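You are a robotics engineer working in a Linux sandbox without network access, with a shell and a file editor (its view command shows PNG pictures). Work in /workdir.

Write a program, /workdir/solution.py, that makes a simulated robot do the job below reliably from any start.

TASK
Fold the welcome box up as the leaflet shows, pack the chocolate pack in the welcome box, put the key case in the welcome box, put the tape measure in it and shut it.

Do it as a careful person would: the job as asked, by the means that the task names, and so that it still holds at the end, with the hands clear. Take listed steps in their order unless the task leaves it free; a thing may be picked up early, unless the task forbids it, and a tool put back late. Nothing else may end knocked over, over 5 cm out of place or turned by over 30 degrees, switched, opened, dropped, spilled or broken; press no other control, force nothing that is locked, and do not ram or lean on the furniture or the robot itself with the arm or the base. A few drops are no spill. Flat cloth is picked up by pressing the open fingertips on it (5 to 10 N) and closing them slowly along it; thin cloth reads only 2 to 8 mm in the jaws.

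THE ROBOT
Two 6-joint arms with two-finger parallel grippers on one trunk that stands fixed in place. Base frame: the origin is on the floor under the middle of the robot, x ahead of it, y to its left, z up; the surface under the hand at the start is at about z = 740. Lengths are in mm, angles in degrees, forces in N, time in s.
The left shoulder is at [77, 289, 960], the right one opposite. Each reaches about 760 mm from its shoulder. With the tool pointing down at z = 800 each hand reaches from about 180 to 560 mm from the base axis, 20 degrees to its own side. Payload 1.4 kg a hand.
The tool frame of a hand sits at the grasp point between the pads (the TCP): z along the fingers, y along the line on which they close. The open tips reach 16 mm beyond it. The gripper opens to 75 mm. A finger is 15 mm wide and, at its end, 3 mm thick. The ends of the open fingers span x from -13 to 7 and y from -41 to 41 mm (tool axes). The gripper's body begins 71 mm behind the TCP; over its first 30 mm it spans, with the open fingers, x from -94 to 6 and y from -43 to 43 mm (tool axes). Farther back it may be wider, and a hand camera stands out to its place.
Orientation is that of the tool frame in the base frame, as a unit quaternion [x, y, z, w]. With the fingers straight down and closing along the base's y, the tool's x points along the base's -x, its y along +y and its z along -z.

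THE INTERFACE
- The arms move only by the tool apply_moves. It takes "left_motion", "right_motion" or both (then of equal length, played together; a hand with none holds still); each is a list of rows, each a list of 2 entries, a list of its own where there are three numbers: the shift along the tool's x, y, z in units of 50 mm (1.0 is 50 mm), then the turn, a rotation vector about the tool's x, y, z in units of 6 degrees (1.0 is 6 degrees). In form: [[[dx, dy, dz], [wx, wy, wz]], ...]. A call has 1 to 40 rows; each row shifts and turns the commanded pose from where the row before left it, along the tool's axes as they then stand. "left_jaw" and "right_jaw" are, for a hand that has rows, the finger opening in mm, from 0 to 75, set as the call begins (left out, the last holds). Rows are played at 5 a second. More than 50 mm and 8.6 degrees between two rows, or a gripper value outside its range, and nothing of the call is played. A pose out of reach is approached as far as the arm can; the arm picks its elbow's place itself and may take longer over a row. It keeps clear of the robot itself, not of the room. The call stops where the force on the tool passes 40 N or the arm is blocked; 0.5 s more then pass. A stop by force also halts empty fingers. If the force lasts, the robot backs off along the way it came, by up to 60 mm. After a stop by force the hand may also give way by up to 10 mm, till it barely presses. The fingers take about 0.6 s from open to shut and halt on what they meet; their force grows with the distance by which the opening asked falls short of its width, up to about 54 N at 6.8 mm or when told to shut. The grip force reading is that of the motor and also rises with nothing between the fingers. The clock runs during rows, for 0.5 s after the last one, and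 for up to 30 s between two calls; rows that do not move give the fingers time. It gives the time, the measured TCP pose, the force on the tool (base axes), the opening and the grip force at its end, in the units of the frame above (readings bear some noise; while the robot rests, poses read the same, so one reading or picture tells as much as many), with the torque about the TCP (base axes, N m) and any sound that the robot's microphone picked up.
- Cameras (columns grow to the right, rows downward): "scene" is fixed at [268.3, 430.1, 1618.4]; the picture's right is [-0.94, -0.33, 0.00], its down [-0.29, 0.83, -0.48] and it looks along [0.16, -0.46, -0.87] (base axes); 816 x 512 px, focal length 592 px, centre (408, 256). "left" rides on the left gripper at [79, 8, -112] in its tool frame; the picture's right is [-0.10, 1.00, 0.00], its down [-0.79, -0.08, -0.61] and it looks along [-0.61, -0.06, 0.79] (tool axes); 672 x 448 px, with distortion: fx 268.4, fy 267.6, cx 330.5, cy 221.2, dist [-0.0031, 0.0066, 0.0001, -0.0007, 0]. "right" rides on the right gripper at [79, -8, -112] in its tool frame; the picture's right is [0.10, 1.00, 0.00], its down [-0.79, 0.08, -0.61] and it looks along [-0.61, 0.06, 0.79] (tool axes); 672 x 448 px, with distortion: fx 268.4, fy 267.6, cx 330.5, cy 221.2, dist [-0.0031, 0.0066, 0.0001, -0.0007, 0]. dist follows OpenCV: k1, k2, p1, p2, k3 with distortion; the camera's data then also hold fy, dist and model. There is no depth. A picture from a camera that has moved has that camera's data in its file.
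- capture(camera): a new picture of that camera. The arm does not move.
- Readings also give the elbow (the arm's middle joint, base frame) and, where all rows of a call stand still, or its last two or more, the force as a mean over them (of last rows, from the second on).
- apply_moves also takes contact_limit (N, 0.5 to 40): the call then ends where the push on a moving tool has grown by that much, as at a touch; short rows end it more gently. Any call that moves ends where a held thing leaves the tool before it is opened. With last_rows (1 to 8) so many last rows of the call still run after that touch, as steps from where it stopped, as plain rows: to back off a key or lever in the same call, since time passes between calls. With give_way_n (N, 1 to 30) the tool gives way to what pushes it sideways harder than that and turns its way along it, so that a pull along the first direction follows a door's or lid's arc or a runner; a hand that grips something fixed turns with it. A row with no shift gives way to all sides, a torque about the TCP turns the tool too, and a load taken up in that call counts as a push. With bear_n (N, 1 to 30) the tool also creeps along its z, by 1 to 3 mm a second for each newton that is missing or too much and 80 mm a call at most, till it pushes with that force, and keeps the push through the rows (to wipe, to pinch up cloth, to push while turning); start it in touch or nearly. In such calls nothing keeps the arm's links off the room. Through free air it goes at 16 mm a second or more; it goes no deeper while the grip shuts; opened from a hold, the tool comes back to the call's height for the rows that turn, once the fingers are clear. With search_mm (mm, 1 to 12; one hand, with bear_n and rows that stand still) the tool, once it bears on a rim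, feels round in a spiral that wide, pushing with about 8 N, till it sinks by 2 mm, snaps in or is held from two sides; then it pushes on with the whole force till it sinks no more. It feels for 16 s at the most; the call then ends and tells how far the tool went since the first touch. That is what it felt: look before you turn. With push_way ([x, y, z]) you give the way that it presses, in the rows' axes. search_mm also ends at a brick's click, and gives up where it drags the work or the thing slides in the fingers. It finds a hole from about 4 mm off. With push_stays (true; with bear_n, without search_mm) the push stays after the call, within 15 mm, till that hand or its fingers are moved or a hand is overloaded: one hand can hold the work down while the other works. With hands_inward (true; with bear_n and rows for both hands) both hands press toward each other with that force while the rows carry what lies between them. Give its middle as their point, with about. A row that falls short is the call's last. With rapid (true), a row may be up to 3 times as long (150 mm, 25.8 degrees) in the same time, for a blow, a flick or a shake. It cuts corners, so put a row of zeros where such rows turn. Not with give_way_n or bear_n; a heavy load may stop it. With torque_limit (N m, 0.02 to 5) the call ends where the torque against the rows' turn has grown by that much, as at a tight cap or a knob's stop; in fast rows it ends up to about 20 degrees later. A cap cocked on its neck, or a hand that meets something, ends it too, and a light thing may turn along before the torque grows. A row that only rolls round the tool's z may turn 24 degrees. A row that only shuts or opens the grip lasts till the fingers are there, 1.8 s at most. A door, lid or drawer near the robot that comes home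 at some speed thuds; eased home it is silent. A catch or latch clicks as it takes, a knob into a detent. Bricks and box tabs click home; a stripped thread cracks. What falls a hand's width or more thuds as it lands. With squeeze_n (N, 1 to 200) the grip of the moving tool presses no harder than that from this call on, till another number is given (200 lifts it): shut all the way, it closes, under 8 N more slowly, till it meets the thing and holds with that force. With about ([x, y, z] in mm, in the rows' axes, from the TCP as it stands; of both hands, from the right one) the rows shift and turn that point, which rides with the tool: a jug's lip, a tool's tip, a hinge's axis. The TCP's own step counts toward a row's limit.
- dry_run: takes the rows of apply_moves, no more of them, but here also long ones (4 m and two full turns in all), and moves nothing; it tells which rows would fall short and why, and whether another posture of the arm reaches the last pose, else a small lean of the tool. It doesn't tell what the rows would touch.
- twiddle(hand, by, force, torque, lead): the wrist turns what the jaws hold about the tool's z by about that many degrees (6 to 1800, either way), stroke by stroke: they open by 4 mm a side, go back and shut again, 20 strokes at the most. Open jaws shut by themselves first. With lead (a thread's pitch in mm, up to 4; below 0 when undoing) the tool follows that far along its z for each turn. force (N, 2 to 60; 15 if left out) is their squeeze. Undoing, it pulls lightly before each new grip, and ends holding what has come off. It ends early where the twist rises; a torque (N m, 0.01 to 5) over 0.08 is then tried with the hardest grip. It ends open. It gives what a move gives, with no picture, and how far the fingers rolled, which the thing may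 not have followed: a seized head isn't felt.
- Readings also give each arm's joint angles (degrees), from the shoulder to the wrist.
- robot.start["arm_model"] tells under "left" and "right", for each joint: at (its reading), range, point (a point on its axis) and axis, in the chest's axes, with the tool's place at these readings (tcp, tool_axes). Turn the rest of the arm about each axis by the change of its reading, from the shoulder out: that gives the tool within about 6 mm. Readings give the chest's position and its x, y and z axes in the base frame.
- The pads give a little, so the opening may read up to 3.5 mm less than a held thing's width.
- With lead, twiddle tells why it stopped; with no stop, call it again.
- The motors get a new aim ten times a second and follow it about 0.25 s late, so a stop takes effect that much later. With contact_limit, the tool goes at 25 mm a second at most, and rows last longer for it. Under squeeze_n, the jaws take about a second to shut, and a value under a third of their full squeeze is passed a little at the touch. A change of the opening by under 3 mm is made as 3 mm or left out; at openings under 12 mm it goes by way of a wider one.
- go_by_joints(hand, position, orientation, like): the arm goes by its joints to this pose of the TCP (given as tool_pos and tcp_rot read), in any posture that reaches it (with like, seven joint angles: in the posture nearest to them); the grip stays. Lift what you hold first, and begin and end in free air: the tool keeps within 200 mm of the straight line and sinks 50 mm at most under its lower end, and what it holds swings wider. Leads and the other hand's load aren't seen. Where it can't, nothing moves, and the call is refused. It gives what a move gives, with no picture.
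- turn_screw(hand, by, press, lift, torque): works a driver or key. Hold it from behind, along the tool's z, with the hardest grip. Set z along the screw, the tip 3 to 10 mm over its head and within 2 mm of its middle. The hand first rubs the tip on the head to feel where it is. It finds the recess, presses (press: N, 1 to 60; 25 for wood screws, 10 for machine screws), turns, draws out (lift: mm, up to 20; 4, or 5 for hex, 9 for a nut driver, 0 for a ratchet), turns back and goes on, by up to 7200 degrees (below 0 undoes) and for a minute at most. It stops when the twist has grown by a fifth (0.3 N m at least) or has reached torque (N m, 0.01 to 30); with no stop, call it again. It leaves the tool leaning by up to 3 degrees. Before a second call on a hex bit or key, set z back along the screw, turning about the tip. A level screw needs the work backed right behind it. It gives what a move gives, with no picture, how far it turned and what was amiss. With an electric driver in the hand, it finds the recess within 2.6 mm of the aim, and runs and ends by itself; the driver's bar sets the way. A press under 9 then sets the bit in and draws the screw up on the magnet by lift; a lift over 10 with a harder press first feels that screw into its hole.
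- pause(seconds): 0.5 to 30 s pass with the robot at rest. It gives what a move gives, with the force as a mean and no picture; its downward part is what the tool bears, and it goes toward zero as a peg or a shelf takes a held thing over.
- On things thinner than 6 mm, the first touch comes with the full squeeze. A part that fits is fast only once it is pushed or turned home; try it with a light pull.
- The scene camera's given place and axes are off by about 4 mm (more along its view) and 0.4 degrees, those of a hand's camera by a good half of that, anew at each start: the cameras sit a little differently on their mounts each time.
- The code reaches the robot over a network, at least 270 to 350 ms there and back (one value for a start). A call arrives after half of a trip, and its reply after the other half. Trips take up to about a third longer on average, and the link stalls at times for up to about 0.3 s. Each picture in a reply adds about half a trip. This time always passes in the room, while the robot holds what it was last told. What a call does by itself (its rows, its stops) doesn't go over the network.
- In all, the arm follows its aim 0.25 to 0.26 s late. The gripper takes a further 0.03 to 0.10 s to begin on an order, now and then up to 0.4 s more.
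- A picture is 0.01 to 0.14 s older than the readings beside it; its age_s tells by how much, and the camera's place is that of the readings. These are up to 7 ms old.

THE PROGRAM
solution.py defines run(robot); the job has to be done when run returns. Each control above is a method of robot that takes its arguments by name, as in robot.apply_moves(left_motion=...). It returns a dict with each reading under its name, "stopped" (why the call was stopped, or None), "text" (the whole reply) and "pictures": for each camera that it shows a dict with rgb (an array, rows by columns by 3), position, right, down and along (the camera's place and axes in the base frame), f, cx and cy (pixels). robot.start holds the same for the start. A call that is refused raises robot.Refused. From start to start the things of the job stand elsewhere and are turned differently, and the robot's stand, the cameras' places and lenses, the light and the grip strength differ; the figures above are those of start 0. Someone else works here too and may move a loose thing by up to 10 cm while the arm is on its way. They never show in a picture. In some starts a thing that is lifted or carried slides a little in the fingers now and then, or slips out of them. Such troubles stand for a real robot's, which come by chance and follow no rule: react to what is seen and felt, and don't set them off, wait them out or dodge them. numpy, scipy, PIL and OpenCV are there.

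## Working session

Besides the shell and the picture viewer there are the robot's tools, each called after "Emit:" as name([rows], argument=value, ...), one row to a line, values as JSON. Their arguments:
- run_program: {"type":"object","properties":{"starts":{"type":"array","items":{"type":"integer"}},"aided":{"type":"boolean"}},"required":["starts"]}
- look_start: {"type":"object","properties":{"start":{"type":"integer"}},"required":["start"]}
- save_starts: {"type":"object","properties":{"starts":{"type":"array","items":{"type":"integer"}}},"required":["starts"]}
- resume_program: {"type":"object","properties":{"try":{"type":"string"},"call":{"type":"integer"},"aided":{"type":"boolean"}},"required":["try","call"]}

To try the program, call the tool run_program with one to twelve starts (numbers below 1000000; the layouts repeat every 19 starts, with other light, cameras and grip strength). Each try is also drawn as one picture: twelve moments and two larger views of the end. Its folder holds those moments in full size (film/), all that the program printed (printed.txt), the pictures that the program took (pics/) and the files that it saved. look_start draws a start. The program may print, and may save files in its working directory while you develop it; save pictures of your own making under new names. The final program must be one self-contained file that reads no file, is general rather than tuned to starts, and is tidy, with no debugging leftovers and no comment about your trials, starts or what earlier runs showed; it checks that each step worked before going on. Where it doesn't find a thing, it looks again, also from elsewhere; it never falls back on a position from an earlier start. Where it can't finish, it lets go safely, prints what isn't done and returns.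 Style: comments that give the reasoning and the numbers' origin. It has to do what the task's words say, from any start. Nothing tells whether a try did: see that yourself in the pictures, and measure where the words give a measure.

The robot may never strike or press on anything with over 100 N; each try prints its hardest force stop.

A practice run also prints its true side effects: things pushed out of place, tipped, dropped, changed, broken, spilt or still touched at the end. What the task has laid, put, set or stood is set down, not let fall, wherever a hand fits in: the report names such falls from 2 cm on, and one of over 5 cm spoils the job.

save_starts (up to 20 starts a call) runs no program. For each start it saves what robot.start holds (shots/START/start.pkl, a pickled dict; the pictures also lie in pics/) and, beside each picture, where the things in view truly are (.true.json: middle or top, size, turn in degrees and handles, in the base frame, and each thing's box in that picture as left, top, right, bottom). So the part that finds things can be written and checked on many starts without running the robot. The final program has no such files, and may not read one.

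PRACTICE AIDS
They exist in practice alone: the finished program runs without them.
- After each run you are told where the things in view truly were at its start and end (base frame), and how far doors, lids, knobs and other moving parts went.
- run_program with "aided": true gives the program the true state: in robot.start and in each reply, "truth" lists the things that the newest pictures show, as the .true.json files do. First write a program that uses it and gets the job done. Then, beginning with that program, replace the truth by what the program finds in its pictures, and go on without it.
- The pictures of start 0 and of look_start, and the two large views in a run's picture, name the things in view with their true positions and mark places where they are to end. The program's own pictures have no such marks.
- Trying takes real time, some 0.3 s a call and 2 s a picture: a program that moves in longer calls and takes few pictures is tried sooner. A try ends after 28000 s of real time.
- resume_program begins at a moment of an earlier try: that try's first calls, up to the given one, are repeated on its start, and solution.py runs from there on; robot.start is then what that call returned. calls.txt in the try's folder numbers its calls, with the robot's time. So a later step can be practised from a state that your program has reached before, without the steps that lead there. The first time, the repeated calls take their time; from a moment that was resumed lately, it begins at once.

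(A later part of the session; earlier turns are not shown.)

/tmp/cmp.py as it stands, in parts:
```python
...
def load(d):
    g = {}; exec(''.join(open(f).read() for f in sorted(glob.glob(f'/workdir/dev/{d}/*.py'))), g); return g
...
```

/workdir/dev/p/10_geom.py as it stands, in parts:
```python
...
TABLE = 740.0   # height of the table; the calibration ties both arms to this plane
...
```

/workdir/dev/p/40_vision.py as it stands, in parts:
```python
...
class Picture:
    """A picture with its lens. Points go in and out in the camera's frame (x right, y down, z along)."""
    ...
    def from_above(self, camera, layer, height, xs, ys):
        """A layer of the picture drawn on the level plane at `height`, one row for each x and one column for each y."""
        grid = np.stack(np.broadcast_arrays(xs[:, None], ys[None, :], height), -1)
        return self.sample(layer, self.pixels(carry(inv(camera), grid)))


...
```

Emit:
run_program(starts=[138,139,141,142,143,145,146,147,149,150], aided=false)

```text
start 138: the program ran to its end; ended at 1014 s after 444 calls; force stops 1, the hardest at 40 N; side effects: none; picture: runs/099_start138/film.png
truly, at the start (base frame, mm): welcome box middle [352.0, 148.0, 741.0], turned -116.0 degrees; chocolate pack middle [512.0, -251.0, 748.0], turned 112.0 degrees; welcome box inside top [355.0, 147.0, 743.0], turned -116.0 degrees; key case middle [371.0, 472.0, 748.0], turned -120.0 degrees; tape measure middle [569.0, 359.0, 748.0], turned 15.0 degrees; welcome box right wall top middle [274.0, -10.0, 741.0], turned to 0.0 degrees (shut 90.0, open 0.0); welcome box right outer wall middle [291.0, 24.0, 741.0], turned to -0.0 degrees (shut 90.0, open 0.0); welcome box right inner wall middle [258.0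, -43.0, 741.0], turned to 0.0 degrees (shut 90.0, open 0.0); welcome box left front ear middle [325.0, 302.0, 741.0], turned to -0.0 degrees (shut 90.0, open 0.0); welcome box right back ear middle [379.0, -6.0, 741.0], turned to 0.0 degrees (shut 90.0, open 0.0); welcome box right front ear middle [213.0, 76.0, 741.0], turned to -0.0 degrees (shut 90.0, open 0.0); welcome box front wall middle [268.0, 189.0, 741.0], turned to 0.0 degrees (shut 90.0, open 0.0); welcome box left outer wall middle [413.0, 272.0, 741.0], turned to -0.0 degrees (shut 90.0, open 0.0); welcome box left wall top middle [429.0, 306.0, 741.0], turned to 0.0 degrees (shut 90.0, open 0.0); welcome box left inner wall middle [446.0, 340.0, 741.0], turned to 0.0 degrees (shut 90.0, open 0.0); welcome box right lid wing middle [467.0, -39.0, 741.0], turned to 0.0 degrees (shut 90.0, open 0.0)
truly, at the end (base frame, mm): welcome box middle [394.0, 5.0, 741.0], turned -91.0 degrees; welcome box left wall top middle [396.0, 105.0, 810.0], turned to 91.0 degrees (shut 90.0, open 0.0); welcome box right wall top middle [393.0, -96.0, 811.0], turned to 88.4 degrees (shut 90.0, open 0.0); welcome box left outer wall middle [397.0, 108.0, 776.0], turned to 89.6 degrees (shut 90.0, open 0.0); welcome box right outer wall middle [392.0, -99.0, 776.0], turned to 89.6 degrees (shut 90.0, open 0.0); welcome box left lid wing middle [398.0, 94.0, 783.0], turned to 94.5 degrees (shut 90.0, open 0.0); welcome box left inner wall middle [396.0, 101.0, 776.0], turned to 88.5 degrees (shut 90.0, open 0.0); welcome box right lid wing middle [394.0, -85.0, 783.0], turned to 94.7 degrees (shut 90.0, open 0.0); welcome box right inner wall middle [393.0, -92.0, 777.0], turned to 91.0 degrees (shut 90.0, open 0.0);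 welcome box lid middle [395.0, 5.0, 808.0], turned to 91.5 degrees (shut 90.0, open 0.0); welcome box front wall middle [335.0, 6.0, 776.0], turned to 89.4 degrees (shut 90.0, open 0.0); welcome box tuck flap middle [338.0, 6.0, 775.0], turned to 88.1 degrees (shut 90.0, open 0.0); welcome box back wall middle [453.0, 3.0, 776.0], turned to 90.8 degrees (shut 90.0, open 0.0)
truly, parts that move: welcome box right wall top turns from 90 (shut) to 0 (open) degrees: 0 at the start, 0 to 99.6 on the way, 88.4 at the end; welcome box right outer wall turns from 90 (shut) to 0 (open) degrees: -0 at the start, -0 to 90.4 on the way, 89.6 at the end; welcome box right inner wall turns from 90 (shut) to 0 (open) degrees: 0 at the start, -7.1 to 106.7 on the way, 91 at the end; welcome box left front ear turns from 90 (shut) to 0 (open) degrees: -0 at the start, -19.9 to 148.2 on the way, 89.5 at the end; welcome box right back ear turns from 90 (shut) to 0 (open) degrees: 0 at the start, -21.2 to 142.9 on the way, 89.5 at the end; welcome box right front ear turns from 90 (shut) to 0 (open) degrees: -0 at the start, -19.9 to 152.7 on the way, 89.5 at the end; welcome box front wall turns from 90 (shut) to 0 (open) degrees: 0 at the start, 0 to 143.7 on the way, 89.4 at the end; welcome box left outer wall turns from 90 (shut) to 0 (open) degrees: -0 at the start, -0 to 90.4 on the way, 89.6 at the end
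The box is folded, packed and shut.

start 139: the program ran to its end; ended at 350 s after 226 calls; force stops 0; side effects: none; picture: runs/099_start139/film.png
truly, at the start (base frame, mm): welcome box middle [368.0, -5.0, 741.0], turned -96.0 degrees; chocolate pack middle [411.0, -416.0, 748.0], turned -123.0 degrees; welcome box inside top [372.0, -6.0, 743.0], turned -96.0 degrees; key case middle [436.0, 300.0, 748.0], turned 118.0 degrees; tape measure middle [299.0, 187.0, 748.0], turned -18.0 degrees; welcome box left front ear middle [290.0, 130.0, 741.0], turned to -0.0 degrees (shut 90.0, open 0.0); welcome box right front ear middle [263.0, -121.0, 741.0], turned to -0.0 degrees (shut 90.0, open 0.0); welcome box front wall middle [276.0, 5.0, 741.0], turned to 0.0 degrees (shut 90.0, open 0.0); welcome box right outer wall middle [353.0, -142.0, 741.0], turned to -0.0 degrees (shut 90.0, open 0.0); welcome box left outer wall middle [383.0, 132.0, 741.0], turned to -0.0 degrees (shut 90.0, open 0.0); welcome box right wall top middle [349.0, -180.0, 741.0], turned to 0.0 degrees (shut 90.0, open 0.0); welcome box left wall top middle [387.0, 170.0, 741.0], turned to 0.0 degrees (shut 90.0, open 0.0); welcome box right inner wall middle [345.0, -217.0, 741.0], turned to 0.0 degrees (shut 90.0, open 0.0); welcome box left inner wall middle [391.0, 207.0, 741.0], turned to 0.0 degrees (shut 90.0, open 0.0); welcome box right back ear middle [446.0, -141.0, 741.0], turned to 0.0 degrees (shut 90.0, open 0.0); welcome box back wall middle [461.0, -15.0, 741.0], turned to -0.0 degrees (shut 90.0, open 0.0)
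truly, at the end (base frame, mm): welcome box middle [368.0, -5.0, 741.0], turned -96.0 degrees; chocolate pack middle [410.0, -449.0, 748.0], turned -173.0 degrees; welcome box inside top [372.0, -6.0, 743.0], turned -96.0 degrees; key case middle [436.0, 300.0, 748.0], turned 118.0 degrees; tape measure middle [299.0, 187.0, 748.0], turned -18.0 degrees; welcome box right inner wall middle [345.0, -217.0, 741.0], turned to 0.0 degrees (shut 90.0, open 0.0); welcome box right wall top middle [349.0, -180.0, 741.0], turned to 0.0 degrees (shut 90.0, open 0.0); welcome box left inner wall middle [391.0, 207.0, 741.0], turned to 0.0 degrees (shut 90.0, open 0.0); welcome box left front ear middle [290.0, 130.0, 741.0], turned to -0.0 degrees (shut 90.0, open 0.0); welcome box right outer wall middle [353.0, -142.0, 741.0], turned to -0.0 degrees (shut 90.0, open 0.0); welcome box left wall top middle [387.0, 170.0, 741.0], turned to 0.0 degrees (shut 90.0, open 0.0); welcome box right front ear middle [263.0, -121.0, 741.0], turned to -0.0 degrees (shut 90.0, open 0.0); welcome box left outer wall middle [383.0, 132.0, 741.0], turned to -0.0 degrees (shut 90.0, open 0.0); welcome box right back ear middle [446.0, -141.0, 741.0], turned to 0.0 degrees (shut 90.0, open 0.0); welcome box left back ear middle [474.0, 110.0, 741.0], turned to 0.0 degrees (shut 90.0, open 0.0); welcome box front wall middle [276.0, 5.0, 741.0], turned to 0.0 degrees (shut 90.0, open 0.0)
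truly, parts that move: welcome box left front ear turns from 90 (shut) to 0 (open) degrees: -0 at the start, -0 to -0 on the way, -0 at the end; welcome box right front ear turns from 90 (shut) to 0 (open) degrees: -0 at the start, -0 to -0 on the way, -0 at the end; welcome box front wall turns from 90 (shut) to 0 (open) degrees: 0 at the start, 0 to 0 on the way, 0 at the end; welcome box right outer wall turns from 90 (shut) to 0 (open) degrees: -0 at the start, -0 to -0 on the way, -0 at the end; welcome box left outer wall turns from 90 (shut) to 0 (open) degrees: -0 at the start, -0 to -0 on the way, -0 at the end; welcome box right wall top turns from 90 (shut) to 0 (open) degrees: 0 at the start, 0 to 0 on the way, 0 at the end; welcome box left wall top turns from 90 (shut) to 0 (open) degrees: 0 at the start, 0 to 0 on the way, 0 at the end; welcome box right inner wall turns from 90 (shut) to 0 (open) degrees: 0 at the start, 0 to 0 on the way, 0 at the end
moving the key case aside: the key case could not be reached; looking again
moving the key case aside: the key case could not be reached; looking again
moving the key case aside: the key case could not be reached; looking again
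moving the key case aside: the key case could not be reached; looking again
Gave up (moving the key case aside): the box is not folded up; the chocolate pack is not packed; the key case is not packed; the tape measure is not packed; the lid is not shut.

start 141: the program ran to its end; ended at 1041 s after 459 calls; force stops 0; side effects: none; picture: runs/099_start141/film.png
truly, at the start (base frame, mm): welcome box middle [350.0, -25.0, 741.0], turned -85.0 degrees; chocolate pack middle [347.0, -386.0, 748.0], turned 97.0 degrees; welcome box inside top [354.0, -24.0, 743.0], turned -85.0 degrees; key case middle [245.0, 184.0, 748.0], turned 92.0 degrees; tape measure middle [275.0, 328.0, 748.0], turned 81.0 degrees; welcome box right front ear middle [270.0, -159.0, 741.0], turned to -0.0 degrees (shut 90.0, open 0.0); welcome box right outer wall middle [363.0, -162.0, 741.0], turned to -0.0 degrees (shut 90.0, open 0.0); welcome box right wall top middle [366.0, -200.0, 741.0], turned to 0.0 degrees (shut 90.0, open 0.0); welcome box front wall middle [257.0, -34.0, 741.0], turned to 0.0 degrees (shut 90.0, open 0.0); welcome box left wall top middle [333.0, 150.0, 741.0], turned to 0.0 degrees (shut 90.0, open 0.0); welcome box left outer wall middle [337.0, 113.0, 741.0], turned to -0.0 degrees (shut 90.0, open 0.0); welcome box left inner wall middle [329.0, 187.0, 741.0], turned to 0.0 degrees (shut 90.0, open 0.0); welcome box left front ear middle [246.0, 92.0, 741.0], turned to -0.0 degrees (shut 90.0, open 0.0); welcome box right inner wall middle [370.0, -237.0, 741.0], turned to 0.0 degrees (shut 90.0, open 0.0); welcome box right back ear middle [453.0, -142.0, 741.0], turned to 0.0 degrees (shut 90.0, open 0.0); welcome box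 left back ear middle [429.0, 110.0, 741.0], turned to 0.0 degrees (shut 90.0, open 0.0)
truly, at the end (base frame, mm): welcome box middle [393.0, 2.0, 741.0], turned -90.0 degrees; welcome box right wall top middle [393.0, -99.0, 811.0], turned to 89.7 degrees (shut 90.0, open 0.0); welcome box left wall top middle [393.0, 102.0, 811.0], turned to 90.2 degrees (shut 90.0, open 0.0); welcome box right outer wall middle [393.0, -102.0, 776.0], turned to 89.6 degrees (shut 90.0, open 0.0); welcome box left outer wall middle [393.0, 105.0, 776.0], turned to 89.6 degrees (shut 90.0, open 0.0); welcome box right lid wing middle [394.0, -88.0, 783.0], turned to 94.5 degrees (shut 90.0, open 0.0); welcome box right inner wall middle [393.0, -95.0, 777.0], turned to 89.7 degrees (shut 90.0, open 0.0); welcome box left inner wall middle [393.0, 98.0, 777.0], turned to 89.2 degrees (shut 90.0, open 0.0); welcome box lid middle [394.0, 2.0, 808.0], turned to 91.5 degrees (shut 90.0, open 0.0); welcome box front wall middle [334.0, 2.0, 776.0], turned to 89.4 degrees (shut 90.0, open 0.0); welcome box back wall middle [451.0, 1.0, 776.0], turned to 90.8 degrees (shut 90.0, open 0.0)
truly, parts that move: welcome box right front ear turns from 90 (shut) to 0 (open) degrees: -0 at the start, -18.5 to 150.7 on the way, 89.5 at the end; welcome box right outer wall turns from 90 (shut) to 0 (open) degrees: -0 at the start, -0 to 90.3 on the way, 89.6 at the end; welcome box right wall top turns from 90 (shut) to 0 (open) degrees: 0 at the start, 0 to 99.7 on the way, 89.7 at the end; welcome box front wall turns from 90 (shut) to 0 (open) degrees: 0 at the start, 0 to 143.2 on the way, 89.4 at the end; welcome box left wall top turns from 90 (shut) to 0 (open) degrees: 0 at the start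, -0.5 to 94.8 on the way, 90.2 at the end; welcome box left outer wall turns from 90 (shut) to 0 (open) degrees: -0 at the start, -0 to 90.4 on the way, 89.6 at the end; welcome box left inner wall turns from 90 (shut) to 0 (open) degrees: 0 at the start, -5.4 to 109.5 on the way, 89.2 at the end; welcome box left front ear turns from 90 (shut) to 0 (open) degrees: -0 at the start, -18.5 to 154.6 on the way, 89.5 at the end
The box is folded, packed and shut.

start 142: the program ran to its end; ended at 1136 s after 510 calls; force stops 0; side effects: none; picture: runs/099_start142/film.png
truly, at the start (base frame, mm): welcome box middle [336.0, 64.0, 741.0], turned -83.0 degrees; chocolate pack middle [487.0, -270.0, 748.0], turned -62.0 degrees; welcome box inside top [340.0, 64.0, 743.0], turned -83.0 degrees; key case middle [304.0, 373.0, 748.0], turned 146.0 degrees; tape measure middle [524.0, 379.0, 748.0], turned -13.0 degrees; welcome box right front ear middle [261.0, -73.0, 741.0], turned to -0.0 degrees (shut 90.0, open 0.0); welcome box left inner wall middle [309.0, 275.0, 741.0], turned to 0.0 degrees (shut 90.0, open 0.0); welcome box left wall top middle [313.0, 238.0, 741.0], turned to 0.0 degrees (shut 90.0, open 0.0); welcome box left outer wall middle [318.0, 201.0, 741.0], turned to -0.0 degrees (shut 90.0, open 0.0); welcome box right outer wall middle [353.0, -73.0, 741.0], turned to -0.0 degrees (shut 90.0, open 0.0); welcome box right wall top middle [358.0, -111.0, 741.0], turned to 0.0 degrees (shut 90.0, open 0.0); welcome box front wall middle [243.0, 52.0, 741.0], turned to -0.0 degrees (shut 90.0, open 0.0); welcome box left front ear middle [228.0, 177.0, 741.0], turned to -0.0 degrees (shut 90.0, open 0.0); welcome box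 right inner wall middle [363.0, -148.0, 741.0], turned to 0.0 degrees (shut 90.0, open 0.0); welcome box left back ear middle [411.0, 201.0, 741.0], turned to 0.0 degrees (shut 90.0, open 0.0); welcome box right back ear middle [443.0, -50.0, 741.0], turned to 0.0 degrees (shut 90.0, open 0.0)
truly, at the end (base frame, mm): welcome box middle [390.0, 6.0, 741.0], turned -92.0 degrees; welcome box right wall top middle [387.0, -95.0, 810.0], turned to 90.6 degrees (shut 90.0, open 0.0); welcome box left wall top middle [394.0, 106.0, 811.0], turned to 90.3 degrees (shut 90.0, open 0.0); welcome box right outer wall middle [387.0, -98.0, 776.0], turned to 89.6 degrees (shut 90.0, open 0.0); welcome box right lid wing middle [389.0, -84.0, 783.0], turned to 94.5 degrees (shut 90.0, open 0.0); welcome box left outer wall middle [394.0, 109.0, 776.0], turned to 89.6 degrees (shut 90.0, open 0.0); welcome box right inner wall middle [387.0, -91.0, 776.0], turned to 88.8 degrees (shut 90.0, open 0.0); welcome box left lid wing middle [395.0, 95.0, 783.0], turned to 94.8 degrees (shut 90.0, open 0.0); welcome box left inner wall middle [394.0, 102.0, 776.0], turned to 89.1 degrees (shut 90.0, open 0.0); welcome box lid middle [391.0, 6.0, 808.0], turned to 91.5 degrees (shut 90.0, open 0.0); welcome box front wall middle [331.0, 8.0, 776.0], turned to 89.4 degrees (shut 90.0, open 0.0); welcome box tuck flap middle [334.0, 7.0, 775.0], turned to 88.1 degrees (shut 90.0, open 0.0); welcome box back wall middle [449.0, 4.0, 776.0], turned to 90.8 degrees (shut 90.0, open 0.0)
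truly, parts that move: welcome box right front ear turns from 90 (shut) to 0 (open) degrees: -0 at the start, -14.8 to 151.1 on the way, 89.5 at the end; welcome box left inner wall turns from 90 (shut) to 0 (open) degrees: 0 at the start, -4.8 to 105.5 on the way, 89.1 at the end; welcome box left wall top turns from 90 (shut) to 0 (open) degrees: 0 at the start, 0 to 94.8 on the way, 90.3 at the end; welcome box left outer wall turns from 90 (shut) to 0 (open) degrees: -0 at the start, -0 to 90.4 on the way, 89.6 at the end; welcome box right outer wall turns from 90 (shut) to 0 (open) degrees: -0 at the start, -0 to 90.4 on the way, 89.6 at the end; welcome box right wall top turns from 90 (shut) to 0 (open) degrees: 0 at the start, 0 to 99.7 on the way, 90.6 at the end; welcome box front wall turns from 90 (shut) to 0 (open) degrees: -0 at the start, -0 to 142.1 on the way, 89.4 at the end; welcome box left front ear turns from 90 (shut) to 0 (open) degrees: -0 at the start, -14.8 to 151.7 on the way, 89.5 at the end
moving the chocolate pack aside: the fingers missed the chocolate pack; looking again
moving the chocolate pack aside: stopped in row 12 (right hand): the held thing left the tool; the commanded pose is now the measured one; looking again
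packing the chocolate pack: stopped in row 1 (right hand): the held thing left the tool; the commanded pose is now the measured one; looking again
The box is folded, packed and shut.

start 143: the program ran to its end; ended at 991 s after 450 calls; force stops 1, the hardest at 40 N; side effects: none; picture: runs/099_start143/film.png
truly, at the start (base frame, mm): welcome box middle [389.0, 30.0, 741.0], turned -75.0 degrees; chocolate pack middle [334.0, -318.0, 748.0], turned -169.0 degrees; welcome box inside top [392.0, 31.0, 743.0], turned -75.0 degrees; key case middle [438.0, 364.0, 748.0], turned 176.0 degrees; tape measure middle [390.0, 495.0, 748.0], turned 154.0 degrees; welcome box left inner wall middle [333.0, 236.0, 741.0], turned to 0.0 degrees (shut 90.0, open 0.0); welcome box front wall middle [299.0, 5.0, 741.0], turned to 0.0 degrees (shut 90.0, open 0.0); welcome box left wall top middle [342.0, 200.0, 741.0], turned to 0.0 degrees (shut 90.0, open 0.0); welcome box left outer wall middle [352.0, 163.0, 741.0], turned to -0.0 degrees (shut 90.0, open 0.0); welcome box right front ear middle [333.0, -116.0, 741.0], turned to -0.0 degrees (shut 90.0, open 0.0); welcome box left front ear middle [266.0, 128.0, 741.0], turned to -0.0 degrees (shut 90.0, open 0.0); welcome box left back ear middle [444.0, 176.0, 741.0], turned to 0.0 degrees (shut 90.0, open 0.0); welcome box right outer wall middle [425.0, -103.0, 741.0], turned to -0.0 degrees (shut 90.0, open 0.0); welcome box right wall top middle [435.0, -140.0, 741.0], turned to 0.0 degrees (shut 90.0, open 0.0); welcome box left lid wing middle [537.0, 192.0, 741.0], turned to 0.0 degrees (shut 90.0, open 0.0); welcome box back wall middle [479.0, 55.0, 741.0], turned to -0.0 degrees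 (shut 90.0, open 0.0)
truly, at the end (base frame, mm): welcome box middle [411.0, 9.0, 741.0], turned -94.0 degrees; welcome box right wall top middle [404.0, -91.0, 811.0], turned to 88.0 degrees (shut 90.0, open 0.0); welcome box left wall top middle [417.0, 109.0, 810.0], turned to 90.7 degrees (shut 90.0, open 0.0); welcome box right outer wall middle [404.0, -94.0, 776.0], turned to 89.6 degrees (shut 90.0, open 0.0); welcome box right lid wing middle [406.0, -81.0, 782.0], turned to 93.5 degrees (shut 90.0, open 0.0); welcome box right inner wall middle [404.0, -87.0, 777.0], turned to 91.4 degrees (shut 90.0, open 0.0); welcome box left outer wall middle [418.0, 113.0, 776.0], turned to 89.6 degrees (shut 90.0, open 0.0); welcome box left lid wing middle [418.0, 99.0, 783.0], turned to 94.6 degrees (shut 90.0, open 0.0); welcome box left inner wall middle [417.0, 105.0, 776.0], turned to 88.7 degrees (shut 90.0, open 0.0); welcome box lid middle [411.0, 9.0, 808.0], turned to 91.5 degrees (shut 90.0, open 0.0); welcome box front wall middle [351.0, 13.0, 776.0], turned to 89.4 degrees (shut 90.0, open 0.0); welcome box tuck flap middle [354.0, 13.0, 775.0], turned to 88.1 degrees (shut 90.0, open 0.0); welcome box back wall middle [469.0, 5.0, 776.0], turned to 90.8 degrees (shut 90.0, open 0.0)
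truly, parts that move: welcome box left inner wall turns from 90 (shut) to 0 (open) degrees: 0 at the start, -6.2 to 110.2 on the way, 88.7 at the end; welcome box front wall turns from 90 (shut) to 0 (open) degrees: 0 at the start, 0 to 142.1 on the way, 89.4 at the end; welcome box left wall top turns from 90 (shut) to 0 (open) degrees: 0 at the start, 0 to 96.4 on the way, 90.7 at the end; welcome box left outer wall turns from 90 (shut) to 0 (open) degrees: -0 at the start, -0 to 90.4 on the way, 89.6 at the end; welcome box right front ear turns from 90 (shut) to 0 (open) degrees: -0 at the start, -14.8 to 148.6 on the way, 89.5 at the end; welcome box left front ear turns from 90 (shut) to 0 (open) degrees: -0 at the start, -14.8 to 150.7 on the way, 89.5 at the end; welcome box left back ear turns from 90 (shut) to 0 (open) degrees: 0 at the start, -21.1 to 146.1 on the way, 89.5 at the end; welcome box right outer wall turns from 90 (shut) to 0 (open) degrees: -0 at the start, -0 to 90.3 on the way, 89.6 at the end
The box is folded, packed and shut.

start 145: the program ran to its end; ended at 1043 s after 490 calls; force stops 1, the hardest at 40 N; side effects: none; picture: runs/099_start145/film.png
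truly, at the start (base frame, mm): welcome box middle [400.0, -141.0, 741.0], turned -78.0 degrees; chocolate pack middle [462.0, -485.0, 748.0], turned -167.0 degrees; welcome box inside top [404.0, -140.0, 743.0], turned -78.0 degrees; key case middle [412.0, 188.0, 748.0], turned 145.0 degrees; tape measure middle [579.0, 219.0, 748.0], turned 158.0 degrees; welcome box front wall middle [309.0, -159.0, 741.0], turned to 0.0 degrees (shut 90.0, open 0.0); welcome box right front ear middle [335.0, -283.0, 741.0], turned to -0.0 degrees (shut 90.0, open 0.0); welcome box left front ear middle [284.0, -35.0, 741.0], turned to -0.0 degrees (shut 90.0, open 0.0); welcome box right outer wall middle [428.0, -276.0, 741.0], turned to -0.0 degrees (shut 90.0, open 0.0); welcome box left outer wall middle [372.0, -5.0, 741.0], turned to -0.0 degrees (shut 90.0, open 0.0); welcome box right wall top middle [436.0, -313.0, 741.0], turned to 0.0 degrees (shut 90.0, open 0.0); welcome box back wall middle [492.0, -122.0, 741.0], turned to -0.0 degrees (shut 90.0, open 0.0); welcome box left wall top middle [365.0, 32.0, 741.0], turned to 0.0 degrees (shut 90.0, open 0.0); welcome box right inner wall middle [443.0, -349.0, 741.0], turned to 0.0 degrees (shut 90.0, open 0.0); welcome box right back ear middle [516.0, -246.0, 741.0], turned to 0.0 degrees (shut 90.0, open 0.0); welcome box left inner wall middle [357.0, 68.0, 741.0], turned to 0.0 degrees (shut 90.0, open 0.0)
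truly, at the end (base frame, mm): welcome box middle [386.0, 6.0, 741.0], turned -93.0 degrees; welcome box right wall top middle [381.0, -95.0, 811.0], turned to 88.3 degrees (shut 90.0, open 0.0); welcome box left wall top middle [391.0, 106.0, 810.0], turned to 90.6 degrees (shut 90.0, open 0.0); welcome box right outer wall middle [381.0, -98.0, 776.0], turned to 89.6 degrees (shut 90.0, open 0.0); welcome box right lid wing middle [383.0, -85.0, 782.0], turned to 93.5 degrees (shut 90.0, open 0.0); welcome box right inner wall middle [381.0, -91.0, 777.0], turned to 91.1 degrees (shut 90.0, open 0.0); welcome box left outer wall middle [391.0, 109.0, 776.0], turned to 89.6 degrees (shut 90.0, open 0.0); welcome box left inner wall middle [390.0, 102.0, 776.0], turned to 88.8 degrees (shut 90.0, open 0.0); welcome box lid middle [386.0, 6.0, 808.0], turned to 91.5 degrees (shut 90.0, open 0.0); welcome box front wall middle [327.0, 8.0, 776.0], turned to 89.4 degrees (shut 90.0, open 0.0); welcome box tuck flap middle [330.0, 8.0, 775.0], turned to 88.1 degrees (shut 90.0, open 0.0); welcome box back wall middle [444.0, 3.0, 776.0], turned to 90.8 degrees (shut 90.0, open 0.0)
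truly, parts that move: welcome box front wall turns from 90 (shut) to 0 (open) degrees: 0 at the start, 0 to 145.8 on the way, 89.4 at the end; welcome box right front ear turns from 90 (shut) to 0 (open) degrees: -0 at the start, -25.8 to 150.8 on the way, 89.5 at the end; welcome box left front ear turns from 90 (shut) to 0 (open) degrees: -0 at the start, -25.8 to 152.6 on the way, 89.5 at the end; welcome box right outer wall turns from 90 (shut) to 0 (open) degrees: -0 at the start, -0 to 90.3 on the way, 89.6 at the end; welcome box left outer wall turns from 90 (shut) to 0 (open) degrees: -0 at the start, -2.6 to 90.4 on the way, 89.6 at the end; welcome box right wall top turns from 90 (shut) to 0 (open) degrees: 0 at the start, 0 to 99.7 on the way, 88.3 at the end; welcome box back wall turns from 90 (shut) to 0 (open) degrees: -0 at the start, -0.2 to 144.1 on the way, 90.8 at the end; welcome box left wall top turns from 90 (shut) to 0 (open) degrees: 0 at the start, 0 to 93.7 on the way, 90.6 at the end
packing the tape measure: stopped in row 2 (left hand): the held thing left the tool; the commanded pose is now the measured one; looking again
The box is folded, packed and shut.

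start 146: the program ran to its end; ended at 999 s after 452 calls; force stops 0; side effects: none; picture: runs/099_start146/film.png
truly, at the start (base frame, mm): welcome box middle [375.0, -6.0, 741.0], turned -123.0 degrees; chocolate pack middle [323.0, -543.0, 748.0], turned -45.0 degrees; welcome box inside top [379.0, -8.0, 743.0], turned -123.0 degrees; key case middle [352.0, 263.0, 748.0], turned -52.0 degrees; tape measure middle [503.0, 276.0, 748.0], turned -90.0 degrees; welcome box right outer wall middle [300.0, -122.0, 741.0], turned to -0.0 degrees (shut 90.0, open 0.0); welcome box left front ear middle [367.0, 150.0, 741.0], turned to -0.0 degrees (shut 90.0, open 0.0); welcome box right wall top middle [280.0, -154.0, 741.0], turned to 0.0 degrees (shut 90.0, open 0.0); welcome box right back ear middle [384.0, -162.0, 741.0], turned to 0.0 degrees (shut 90.0, open 0.0); welcome box right inner wall middle [259.0, -185.0, 741.0], turned to 0.0 degrees (shut 90.0, open 0.0); welcome box right front ear middle [229.0, -62.0, 741.0], turned to -0.0 degrees (shut 90.0, open 0.0); welcome box left outer wall middle [451.0, 110.0, 741.0], turned to -0.0 degrees (shut 90.0, open 0.0); welcome box left wall top middle [471.0, 141.0, 741.0], turned to 0.0 degrees (shut 90.0, open 0.0); welcome box left inner wall middle [491.0, 173.0, 741.0], turned to 0.0 degrees (shut 90.0, open 0.0); welcome box front wall middle [297.0, 45.0, 741.0], turned to 0.0 degrees (shut 90.0, open 0.0); welcome box back wall middle [454.0, -57.0, 741.0], turned to -0.0 degrees (shut 90.0, open 0.0)
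truly, at the end (base frame, mm): welcome box middle [403.0, -1.0, 741.0], turned -90.0 degrees; welcome box left wall top middle [403.0, 99.0, 811.0], turned to 87.8 degrees (shut 90.0, open 0.0); welcome box right wall top middle [403.0, -102.0, 810.0], turned to 91.5 degrees (shut 90.0, open 0.0); welcome box left outer wall middle [403.0, 102.0, 776.0], turned to 89.6 degrees (shut 90.0, open 0.0); welcome box right outer wall middle [403.0, -105.0, 776.0], turned to 89.6 degrees (shut 90.0, open 0.0); welcome box left inner wall middle [403.0, 95.0, 777.0], turned to 91.6 degrees (shut 90.0, open 0.0); welcome box right lid wing middle [405.0, -92.0, 783.0], turned to 94.1 degrees (shut 90.0, open 0.0); welcome box right inner wall middle [403.0, -98.0, 776.0], turned to 87.9 degrees (shut 90.0, open 0.0); welcome box lid middle [404.0, -1.0, 808.0], turned to 91.5 degrees (shut 90.0, open 0.0); welcome box front wall middle [344.0, -1.0, 776.0], turned to 89.4 degrees (shut 90.0, open 0.0); welcome box back wall middle [462.0, -1.0, 776.0], turned to 90.8 degrees (shut 90.0, open 0.0)
truly, parts that move: welcome box right outer wall turns from 90 (shut) to 0 (open) degrees: -0 at the start, -0 to 90.4 on the way, 89.6 at the end; welcome box left front ear turns from 90 (shut) to 0 (open) degrees: -0 at the start, -23.8 to 155.8 on the way, 89.5 at the end; welcome box right wall top turns from 90 (shut) to 0 (open) degrees: 0 at the start, 0 to 99.5 on the way, 91.5 at the end; welcome box right back ear turns from 90 (shut) to 0 (open) degrees: 0 at the start, -22.1 to 140.5 on the way, 89.5 at the end; welcome box right inner wall turns from 90 (shut) to 0 (open) degrees: 0 at the start, -7.4 to 99.4 on the way, 87.9 at the end; welcome box right front ear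 turns from 90 (shut) to 0 (open) degrees: -0 at the start, -23.8 to 156.7 on the way, 89.5 at the end; welcome box left outer wall turns from 90 (shut) to 0 (open) degrees: -0 at the start, -0 to 90.4 on the way, 89.6 at the end; welcome box left wall top turns from 90 (shut) to 0 (open) degrees: 0 at the start, 0 to 95.2 on the way, 87.8 at the end
The box is folded, packed and shut.

start 147: the program ran to its end; ended at 1010 s after 456 calls; force stops 1, the hardest at 40 N; side effects: none; picture: runs/099_start147/film.png
truly, at the start (base frame, mm): welcome box middle [383.0, -38.0, 741.0], turned -79.0 degrees; chocolate pack middle [417.0, -435.0, 748.0], turned -83.0 degrees; welcome box inside top [387.0, -37.0, 743.0], turned -79.0 degrees; key case middle [359.0, 399.0, 748.0], turned 151.0 degrees; tape measure middle [543.0, 256.0, 748.0], turned 81.0 degrees; welcome box left wall top middle [350.0, 135.0, 741.0], turned to 0.0 degrees (shut 90.0, open 0.0); welcome box left inner wall middle [343.0, 171.0, 741.0], turned to 0.0 degrees (shut 90.0, open 0.0); welcome box right front ear middle [317.0, -179.0, 741.0], turned to -0.0 degrees (shut 90.0, open 0.0); welcome box left outer wall middle [357.0, 98.0, 741.0], turned to -0.0 degrees (shut 90.0, open 0.0); welcome box front wall middle [292.0, -56.0, 741.0], turned to 0.0 degrees (shut 90.0, open 0.0); welcome box left front ear middle [269.0, 69.0, 741.0], turned to -0.0 degrees (shut 90.0, open 0.0); welcome box right outer wall middle [410.0, -173.0, 741.0], turned to -0.0 degrees (shut 90.0, open 0.0); welcome box right wall top middle [417.0, -210.0, 741.0], turned to 0.0 degrees (shut 90.0, open 0.0); welcome box left back ear middle [450.0, 104.0, 741.0], turned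 to 0.0 degrees (shut 90.0, open 0.0); welcome box right inner wall middle [424.0, -247.0, 741.0], turned to 0.0 degrees (shut 90.0, open 0.0); welcome box right back ear middle [498.0, -144.0, 741.0], turned to 0.0 degrees (shut 90.0, open 0.0)
truly, at the end (base frame, mm): welcome box middle [396.0, 4.0, 741.0], turned -90.0 degrees; welcome box right wall top middle [396.0, -96.0, 810.0], turned to 91.1 degrees (shut 90.0, open 0.0); welcome box left wall top middle [395.0, 104.0, 810.0], turned to 90.4 degrees (shut 90.0, open 0.0); welcome box right outer wall middle [396.0, -99.0, 776.0], turned to 89.6 degrees (shut 90.0, open 0.0); welcome box left outer wall middle [395.0, 108.0, 776.0], turned to 89.6 degrees (shut 90.0, open 0.0); welcome box right lid wing middle [397.0, -86.0, 782.0], turned to 93.4 degrees (shut 90.0, open 0.0); welcome box right inner wall middle [396.0, -92.0, 776.0], turned to 88.3 degrees (shut 90.0, open 0.0); welcome box left inner wall middle [395.0, 100.0, 776.0], turned to 89.0 degrees (shut 90.0, open 0.0); welcome box lid middle [396.0, 4.0, 808.0], turned to 91.5 degrees (shut 90.0, open 0.0); welcome box front wall middle [336.0, 4.0, 776.0], turned to 89.4 degrees (shut 90.0, open 0.0); welcome box back wall middle [454.0, 4.0, 776.0], turned to 90.8 degrees (shut 90.0, open 0.0)
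truly, parts that move: welcome box left wall top turns from 90 (shut) to 0 (open) degrees: 0 at the start, 0 to 98.5 on the way, 90.4 at the end; welcome box left inner wall turns from 90 (shut) to 0 (open) degrees: 0 at the start, -6.7 to 109.7 on the way, 89 at the end; welcome box right front ear turns from 90 (shut) to 0 (open) degrees: -0 at the start, -23.2 to 149.9 on the way, 89.5 at the end; welcome box left outer wall turns from 90 (shut) to 0 (open) degrees: -0 at the start, -0 to 90.4 on the way, 89.6 at the end; welcome box front wall turns from 90 (shut) to 0 (open) degrees: 0 at the start, 0 to 144.9 on the way, 89.4 at the end; welcome box left front ear turns from 90 (shut) to 0 (open) degrees: -0 at the start, -23.2 to 153.1 on the way, 89.5 at the end; welcome box right outer wall turns from 90 (shut) to 0 (open) degrees: -0 at the start, -0 to 90.4 on the way, 89.6 at the end; welcome box right wall top turns from 90 (shut) to 0 (open) degrees: 0 at the start, 0 to 99.7 on the way, 91.1 at the end
The box is folded, packed and shut.

start 149: the program ran to its end; ended at 1030 s after 469 calls; force stops 0; side effects: none; picture: runs/099_start149/film.png
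truly, at the start (base frame, mm): welcome box middle [460.0, -31.0, 741.0], turned -82.0 degrees; chocolate pack middle [462.0, -382.0, 748.0], turned 10.0 degrees; welcome box inside top [464.0, -30.0, 743.0], turned -82.0 degrees; key case middle [684.0, 239.0, 748.0], turned -138.0 degrees; tape measure middle [435.0, 341.0, 748.0], turned -34.0 degrees; welcome box front wall middle [367.0, -43.0, 741.0], turned to 0.0 degrees (shut 90.0, open 0.0); welcome box right front ear middle [385.0, -168.0, 741.0], turned to -0.0 degrees (shut 90.0, open 0.0); welcome box left front ear middle [352.0, 82.0, 741.0], turned to -0.0 degrees (shut 90.0, open 0.0); welcome box right outer wall middle [478.0, -168.0, 741.0], turned to -0.0 degrees (shut 90.0, open 0.0); welcome box right wall top middle [483.0, -205.0, 741.0], turned to 0.0 degrees (shut 90.0, open 0.0); welcome box right inner wall middle [488.0, -242.0, 741.0], turned to 0.0 degrees (shut 90.0, open 0.0); welcome box left outer wall middle [441.0, 106.0, 741.0], turned to -0.0 degrees (shut 90.0, open 0.0); welcome box back wall middle [552.0, -19.0, 741.0], turned to -0.0 degrees (shut 90.0, open 0.0); welcome box right back ear middle [568.0, -144.0, 741.0], turned to 0.0 degrees (shut 90.0, open 0.0); welcome box left wall top middle [436.0, 143.0, 741.0], turned to 0.0 degrees (shut 90.0, open 0.0); welcome box left inner wall middle [431.0, 180.0, 741.0], turned to 0.0 degrees (shut 90.0, open 0.0)
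truly, at the end (base frame, mm): welcome box middle [393.0, 8.0, 741.0], turned -88.0 degrees; welcome box left wall top middle [388.0, 108.0, 811.0], turned to 90.3 degrees (shut 90.0, open 0.0); welcome box right wall top middle [397.0, -92.0, 810.0], turned to 90.7 degrees (shut 90.0, open 0.0); welcome box left outer wall middle [388.0, 111.0, 776.0], turned to 89.6 degrees (shut 90.0, open 0.0); welcome box right outer wall middle [397.0, -95.0, 776.0], turned to 89.6 degrees (shut 90.0, open 0.0); welcome box right lid wing middle [398.0, -82.0, 783.0], turned to 94.1 degrees (shut 90.0, open 0.0); welcome box left inner wall middle [389.0, 104.0, 776.0], turned to 89.1 degrees (shut 90.0, open 0.0); welcome box right inner wall middle [396.0, -88.0, 776.0], turned to 88.7 degrees (shut 90.0, open 0.0); welcome box lid middle [393.0, 8.0, 808.0], turned to 91.5 degrees (shut 90.0, open 0.0); welcome box front wall middle [333.0, 6.0, 776.0], turned to 89.4 degrees (shut 90.0, open 0.0); welcome box back wall middle [451.0, 10.0, 776.0], turned to 90.8 degrees (shut 90.0, open 0.0)
truly, parts that move: welcome box front wall turns from 90 (shut) to 0 (open) degrees: 0 at the start, 0 to 141.1 on the way, 89.4 at the end; welcome box right front ear turns from 90 (shut) to 0 (open) degrees: -0 at the start, -12.7 to 147.9 on the way, 89.5 at the end; welcome box left front ear turns from 90 (shut) to 0 (open) degrees: -0 at the start, -12.7 to 154.3 on the way, 89.5 at the end; welcome box right outer wall turns from 90 (shut) to 0 (open) degrees: -0 at the start, -0 to 90.4 on the way, 89.6 at the end; welcome box right wall top turns from 90 (shut) to 0 (open) degrees: 0 at the start, 0 to 99.7 on the way, 90.7 at the end; welcome box right inner wall turns from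 90 (shut) to 0 (open) degrees: 0 at the start, -6.7 to 106.9 on the way, 88.7 at the end; welcome box left outer wall turns from 90 (shut) to 0 (open) degrees: -0 at the start, -1.6 to 90.4 on the way, 89.6 at the end; welcome box back wall turns from 90 (shut) to 0 (open) degrees: -0 at the start, -0 to 144.5 on the way, 90.8 at the end
The box is folded, packed and shut.

start 150: the program ran to its end; ended at 1013 s after 457 calls; force stops 1, the hardest at 40 N; side effects: none; picture: runs/099_start150/film.png
truly, at the start (base frame, mm): welcome box middle [402.0, -53.0, 741.0], turned -117.0 degrees; chocolate pack middle [491.0, -393.0, 748.0], turned 3.0 degrees; welcome box inside top [405.0, -55.0, 743.0], turned -117.0 degrees; key case middle [288.0, 214.0, 748.0], turned 101.0 degrees; tape measure middle [464.0, 333.0, 748.0], turned -91.0 degrees; welcome box right front ear middle [262.0, -124.0, 741.0], turned to -0.0 degrees (shut 90.0, open 0.0); welcome box right outer wall middle [339.0, -176.0, 741.0], turned to -0.0 degrees (shut 90.0, open 0.0); welcome box right wall top middle [322.0, -210.0, 741.0], turned to 0.0 degrees (shut 90.0, open 0.0); welcome box right inner wall middle [305.0, -243.0, 741.0], turned to 0.0 degrees (shut 90.0, open 0.0); welcome box front wall middle [318.0, -11.0, 741.0], turned to 0.0 degrees (shut 90.0, open 0.0); welcome box left front ear middle [376.0, 101.0, 741.0], turned to -0.0 degrees (shut 90.0, open 0.0); welcome box right back ear middle [427.0, -207.0, 741.0], turned to 0.0 degrees (shut 90.0, open 0.0); welcome box back wall middle [485.0, -95.0, 741.0], turned to -0.0 degrees (shut 90.0, open 0.0); welcome box left outer wall middle [464.0, 70.0, 741.0], turned to -0.0 degrees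 (shut 90.0, open 0.0); welcome box left wall top middle [481.0, 104.0, 741.0], turned to 0.0 degrees (shut 90.0, open 0.0); welcome box right lid wing middle [514.0, -242.0, 741.0], turned to 0.0 degrees (shut 90.0, open 0.0)
truly, at the end (base frame, mm): welcome box middle [403.0, 7.0, 741.0], turned -94.0 degrees; welcome box right wall top middle [396.0, -93.0, 810.0], turned to 91.4 degrees (shut 90.0, open 0.0); welcome box left wall top middle [410.0, 107.0, 810.0], turned to 90.9 degrees (shut 90.0, open 0.0); welcome box right outer wall middle [396.0, -97.0, 776.0], turned to 89.6 degrees (shut 90.0, open 0.0); welcome box right lid wing middle [398.0, -84.0, 782.0], turned to 92.5 degrees (shut 90.0, open 0.0); welcome box left outer wall middle [411.0, 110.0, 776.0], turned to 89.6 degrees (shut 90.0, open 0.0); welcome box right inner wall middle [396.0, -89.0, 776.0], turned to 88.0 degrees (shut 90.0, open 0.0); welcome box left inner wall middle [410.0, 103.0, 776.0], turned to 88.5 degrees (shut 90.0, open 0.0); welcome box lid middle [404.0, 7.0, 808.0], turned to 91.5 degrees (shut 90.0, open 0.0); welcome box front wall middle [344.0, 11.0, 776.0], turned to 89.4 degrees (shut 90.0, open 0.0); welcome box tuck flap middle [347.0, 11.0, 775.0], turned to 88.1 degrees (shut 90.0, open 0.0); welcome box back wall middle [462.0, 3.0, 776.0], turned to 90.8 degrees (shut 90.0, open 0.0)
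truly, parts that move: welcome box right front ear turns from 90 (shut) to 0 (open) degrees: -0 at the start, -16.5 to 149.2 on the way, 89.5 at the end; welcome box right outer wall turns from 90 (shut) to 0 (open) degrees: -0 at the start, -0 to 90.3 on the way, 89.6 at the end; welcome box right wall top turns from 90 (shut) to 0 (open) degrees: 0 at the start, 0 to 99.7 on the way, 91.4 at the end; welcome box right inner wall turns from 90 (shut) to 0 (open) degrees: 0 at the start, -6.7 to 99.4 on the way, 88 at the end; welcome box front wall turns from 90 (shut) to 0 (open) degrees: 0 at the start, 0 to 142.5 on the way, 89.4 at the end; welcome box left front ear turns from 90 (shut) to 0 (open) degrees: -0 at the start, -16.5 to 150.6 on the way, 89.5 at the end; welcome box right back ear turns from 90 (shut) to 0 (open) degrees: 0 at the start, -24.6 to 143.9 on the way, 89.5 at the end; welcome box back wall turns from 90 (shut) to 0 (open) degrees: -0 at the start, -0 to 145.4 on the way, 90.8 at the end
The box is folded, packed and shut.
```

```bash
cd /workdir; ls runs/099_start139 runs/099_start139/pics | head -60 | tr '\n' ' '; echo; sed -n 55,90p runs/099_start139/calls.txt | cut -c1-120
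```

```text
runs/099_start139: calls.txt film film.png pics printed.txt solution.py  runs/099_start139/pics: 000_left.json 000_left.png 000_right.json 000_right.png 000_scene.json 000_scene.png 005_scene.json 005_scene.png 007_left.json 007_left.png 010_left.json 010_left.png 012_left.json 012_left.png 015_scene.json 015_scene.png 017_left.json 017_left.png 020_left.json 020_left.png 023_left.json 023_left.png 025_left.json 025_left.png 028_left.json 028_left.png 030_scene.json 030_scene.png 034_right.json 034_right.png 036_right.json 036_right.png 039_right.json 039_right.png 041_right.json 041_right.png 044_right.json 044_right.png 046_right.json 046_right.png 049_right.json 049_right.png 051_right.json 051_right.png 054_left.json 054_left.png 055_scene.json 055_scene.png 057_left.json 057_left.png 058_right.json 
55 92.9 s capture
56 93.5 s capture
57 97.2 s apply_moves
58 97.6 s capture
59 98.1 s capture
60 98.6 s capture
61 103.6 s apply_moves
62 104.0 s capture
63 105.4 s apply_moves
64 106.5 s apply_moves
65 107.5 s apply_moves
66 108.6 s apply_moves
67 109.8 s apply_moves
68 115.1 s apply_moves
69 116.4 s apply_moves
70 119.7 s apply_moves
71 120.8 s apply_moves
72 121.8 s apply_moves
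73 122.9 s apply_moves
74 124.1 s apply_moves
75 126.0 s apply_moves
76 128.0 s apply_moves
77 129.5 s apply_moves
78 129.8 s capture
79 134.8 s apply_moves
80 135.1 s capture
81 137.3 s apply_moves
82 137.7 s capture
83 138.2 s capture
84 142.0 s apply_moves
85 142.3 s capture
86 144.6 s apply_moves
87 144.9 s capture
88 145.4 s capture
89 149.2 s apply_moves
90 149.5 s capture
```

```bash
cd /workdir/runs/099_start139/pics; ls *.png | sed -n 28,45p | tr '\n' ' '; python3 - <<'EOF'
import cv2, numpy as np, glob
fs = [f for f in sorted(glob.glob('*.png')) if 76 <= int(f[:3]) <= 82]
print(fs)
ims = [cv2.resize(cv2.imread(f), (672, 448)) for f in fs[:4]]
cv2.imwrite('/tmp/m139.png', np.vstack([np.hstack(ims[:2]), np.hstack(ims[2:4])]))
EOF
```

```text
061_left.png 062_right.png 063_scene.png 065_left.png 066_right.png 067_scene.png 069_left.png 070_right.png 071_scene.png 073_right.png 094_right.png 096_left.png 099_left.png 100_scene.png 102_left.png 104_left.png 105_scene.png 107_left.png []Traceback (most recent call last):
  File "<stdin>", line 5, in <module>
    return _nx.concatenate(arrs, 1, dtype=dtype, casting=casting)
           ~~~~~~~~~~~~~~~^^^^^^^^^^^^^^^^^^^^^^^^^^^^^^^^^^^^^^^
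ValueError: need at least one array to concatenate
```

View /tmp/m139.png

```text
The path /tmp/m139.png does not exist. Please provide a valid path.
```

```bash
cd /workdir/runs/099_start139/pics; python3 - <<'EOF'
import cv2, numpy as np
ims = [cv2.resize(cv2.imread(f), (672, 448)) for f in ['096_left.png', '099_left.png', '100_scene.png', '102_left.png']]
cv2.imwrite('/tmp/m139.png', np.vstack([np.hstack(ims[:2]), np.hstack(ims[2:4])]))
EOF
```

```text
(no output)
```

View /tmp/m139.png

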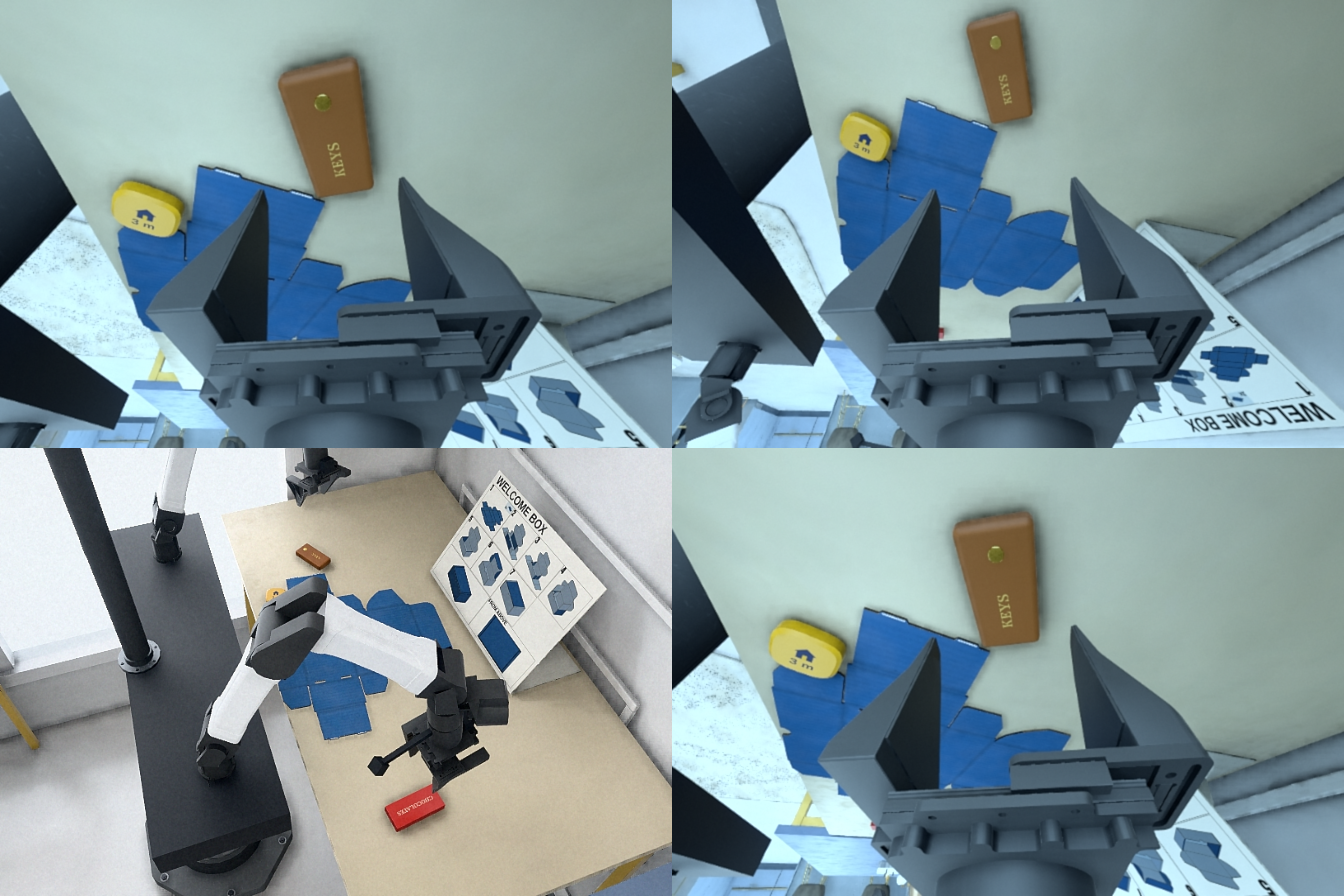

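```bash
cd /workdir; cat > dev/cast.py <<'EOF'
import glob, json, os, sys
g = {}; exec(''.join(open(f).read() for f in sorted(glob.glob('/workdir/dev/p_098/*.py'))), g); globals().update(g)
def pic(f):
    d = json.load(open(f[:-4] + '.json')); d['rgb'] = cv2.imread(f)[..., ::-1]
    return Picture(f[:-4].split('_')[-1], d)
def grounds(p):
    G = p.from_above(p.given, p.rgb, TABLE, np.arange(280, 680, 6.0), np.arange(-600, 600, 6.0)).reshape(-1, 3); G = G[np.isfinite(G[:, 0])]
    old = G[(G[:, 0] > G[:, 2] + 8) & (G[:, 0] > 70)]
    return (np.median(old, 0) if len(old) > 20 else np.zeros(3)), np.median(G[G[:, 0] > 0.7 * np.percentile(G[:, 0], 90)], 0)
if __name__ == '__main__':
    np.set_printoptions(precision=2, suppress=True, linewidth=200)
    for f in sorted(glob.glob('runs/099_start139/pics/*_left.png'))[:22:2]:
        o, n = grounds(pic(f)); print(f[-12:], 'old', o.round(), 'bright', n.round(), n / n.mean())
EOF
python3 dev/cast.py; ls shots | tr '\n' ' '
```

```text
000_left.png old [152. 101.  71.] bright [192. 218. 210.] [0.93 1.06 1.02]
010_left.png old [147.  96.  98.] bright [196. 223. 216.] [0.92 1.05 1.02]
017_left.png old [0. 0. 0.] bright [162. 185. 181.] [0.92 1.05 1.03]
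023_left.png old [109.  59.  58.] bright [174. 199. 194.] [0.92 1.05 1.03]
028_left.png old [112.  83.  46.] bright [168. 193. 188.] [0.92 1.05 1.03]
057_left.png old [127.  96.  57.] bright [173. 199. 193.] [0.92 1.06 1.02]
065_left.png old [127.  97.  59.] bright [171. 196. 188.] [0.92 1.06 1.02]
096_left.png old [120.  95.  56.] bright [154. 176. 168.] [0.93 1.06 1.01]
102_left.png old [122.  94.  56.] bright [160. 183. 176.] [0.93 1.06 1.02]
107_left.png old [121.  95.  56.] bright [156. 178. 170.] [0.93 1.06 1.01]
112_left.png old [124.  98.  57.] bright [159. 182. 174.] [0.93 1.06 1.01]
0 1 10 11 12 13 14 15 16 17 18 2 3 4 5 6 7 8 9 
```

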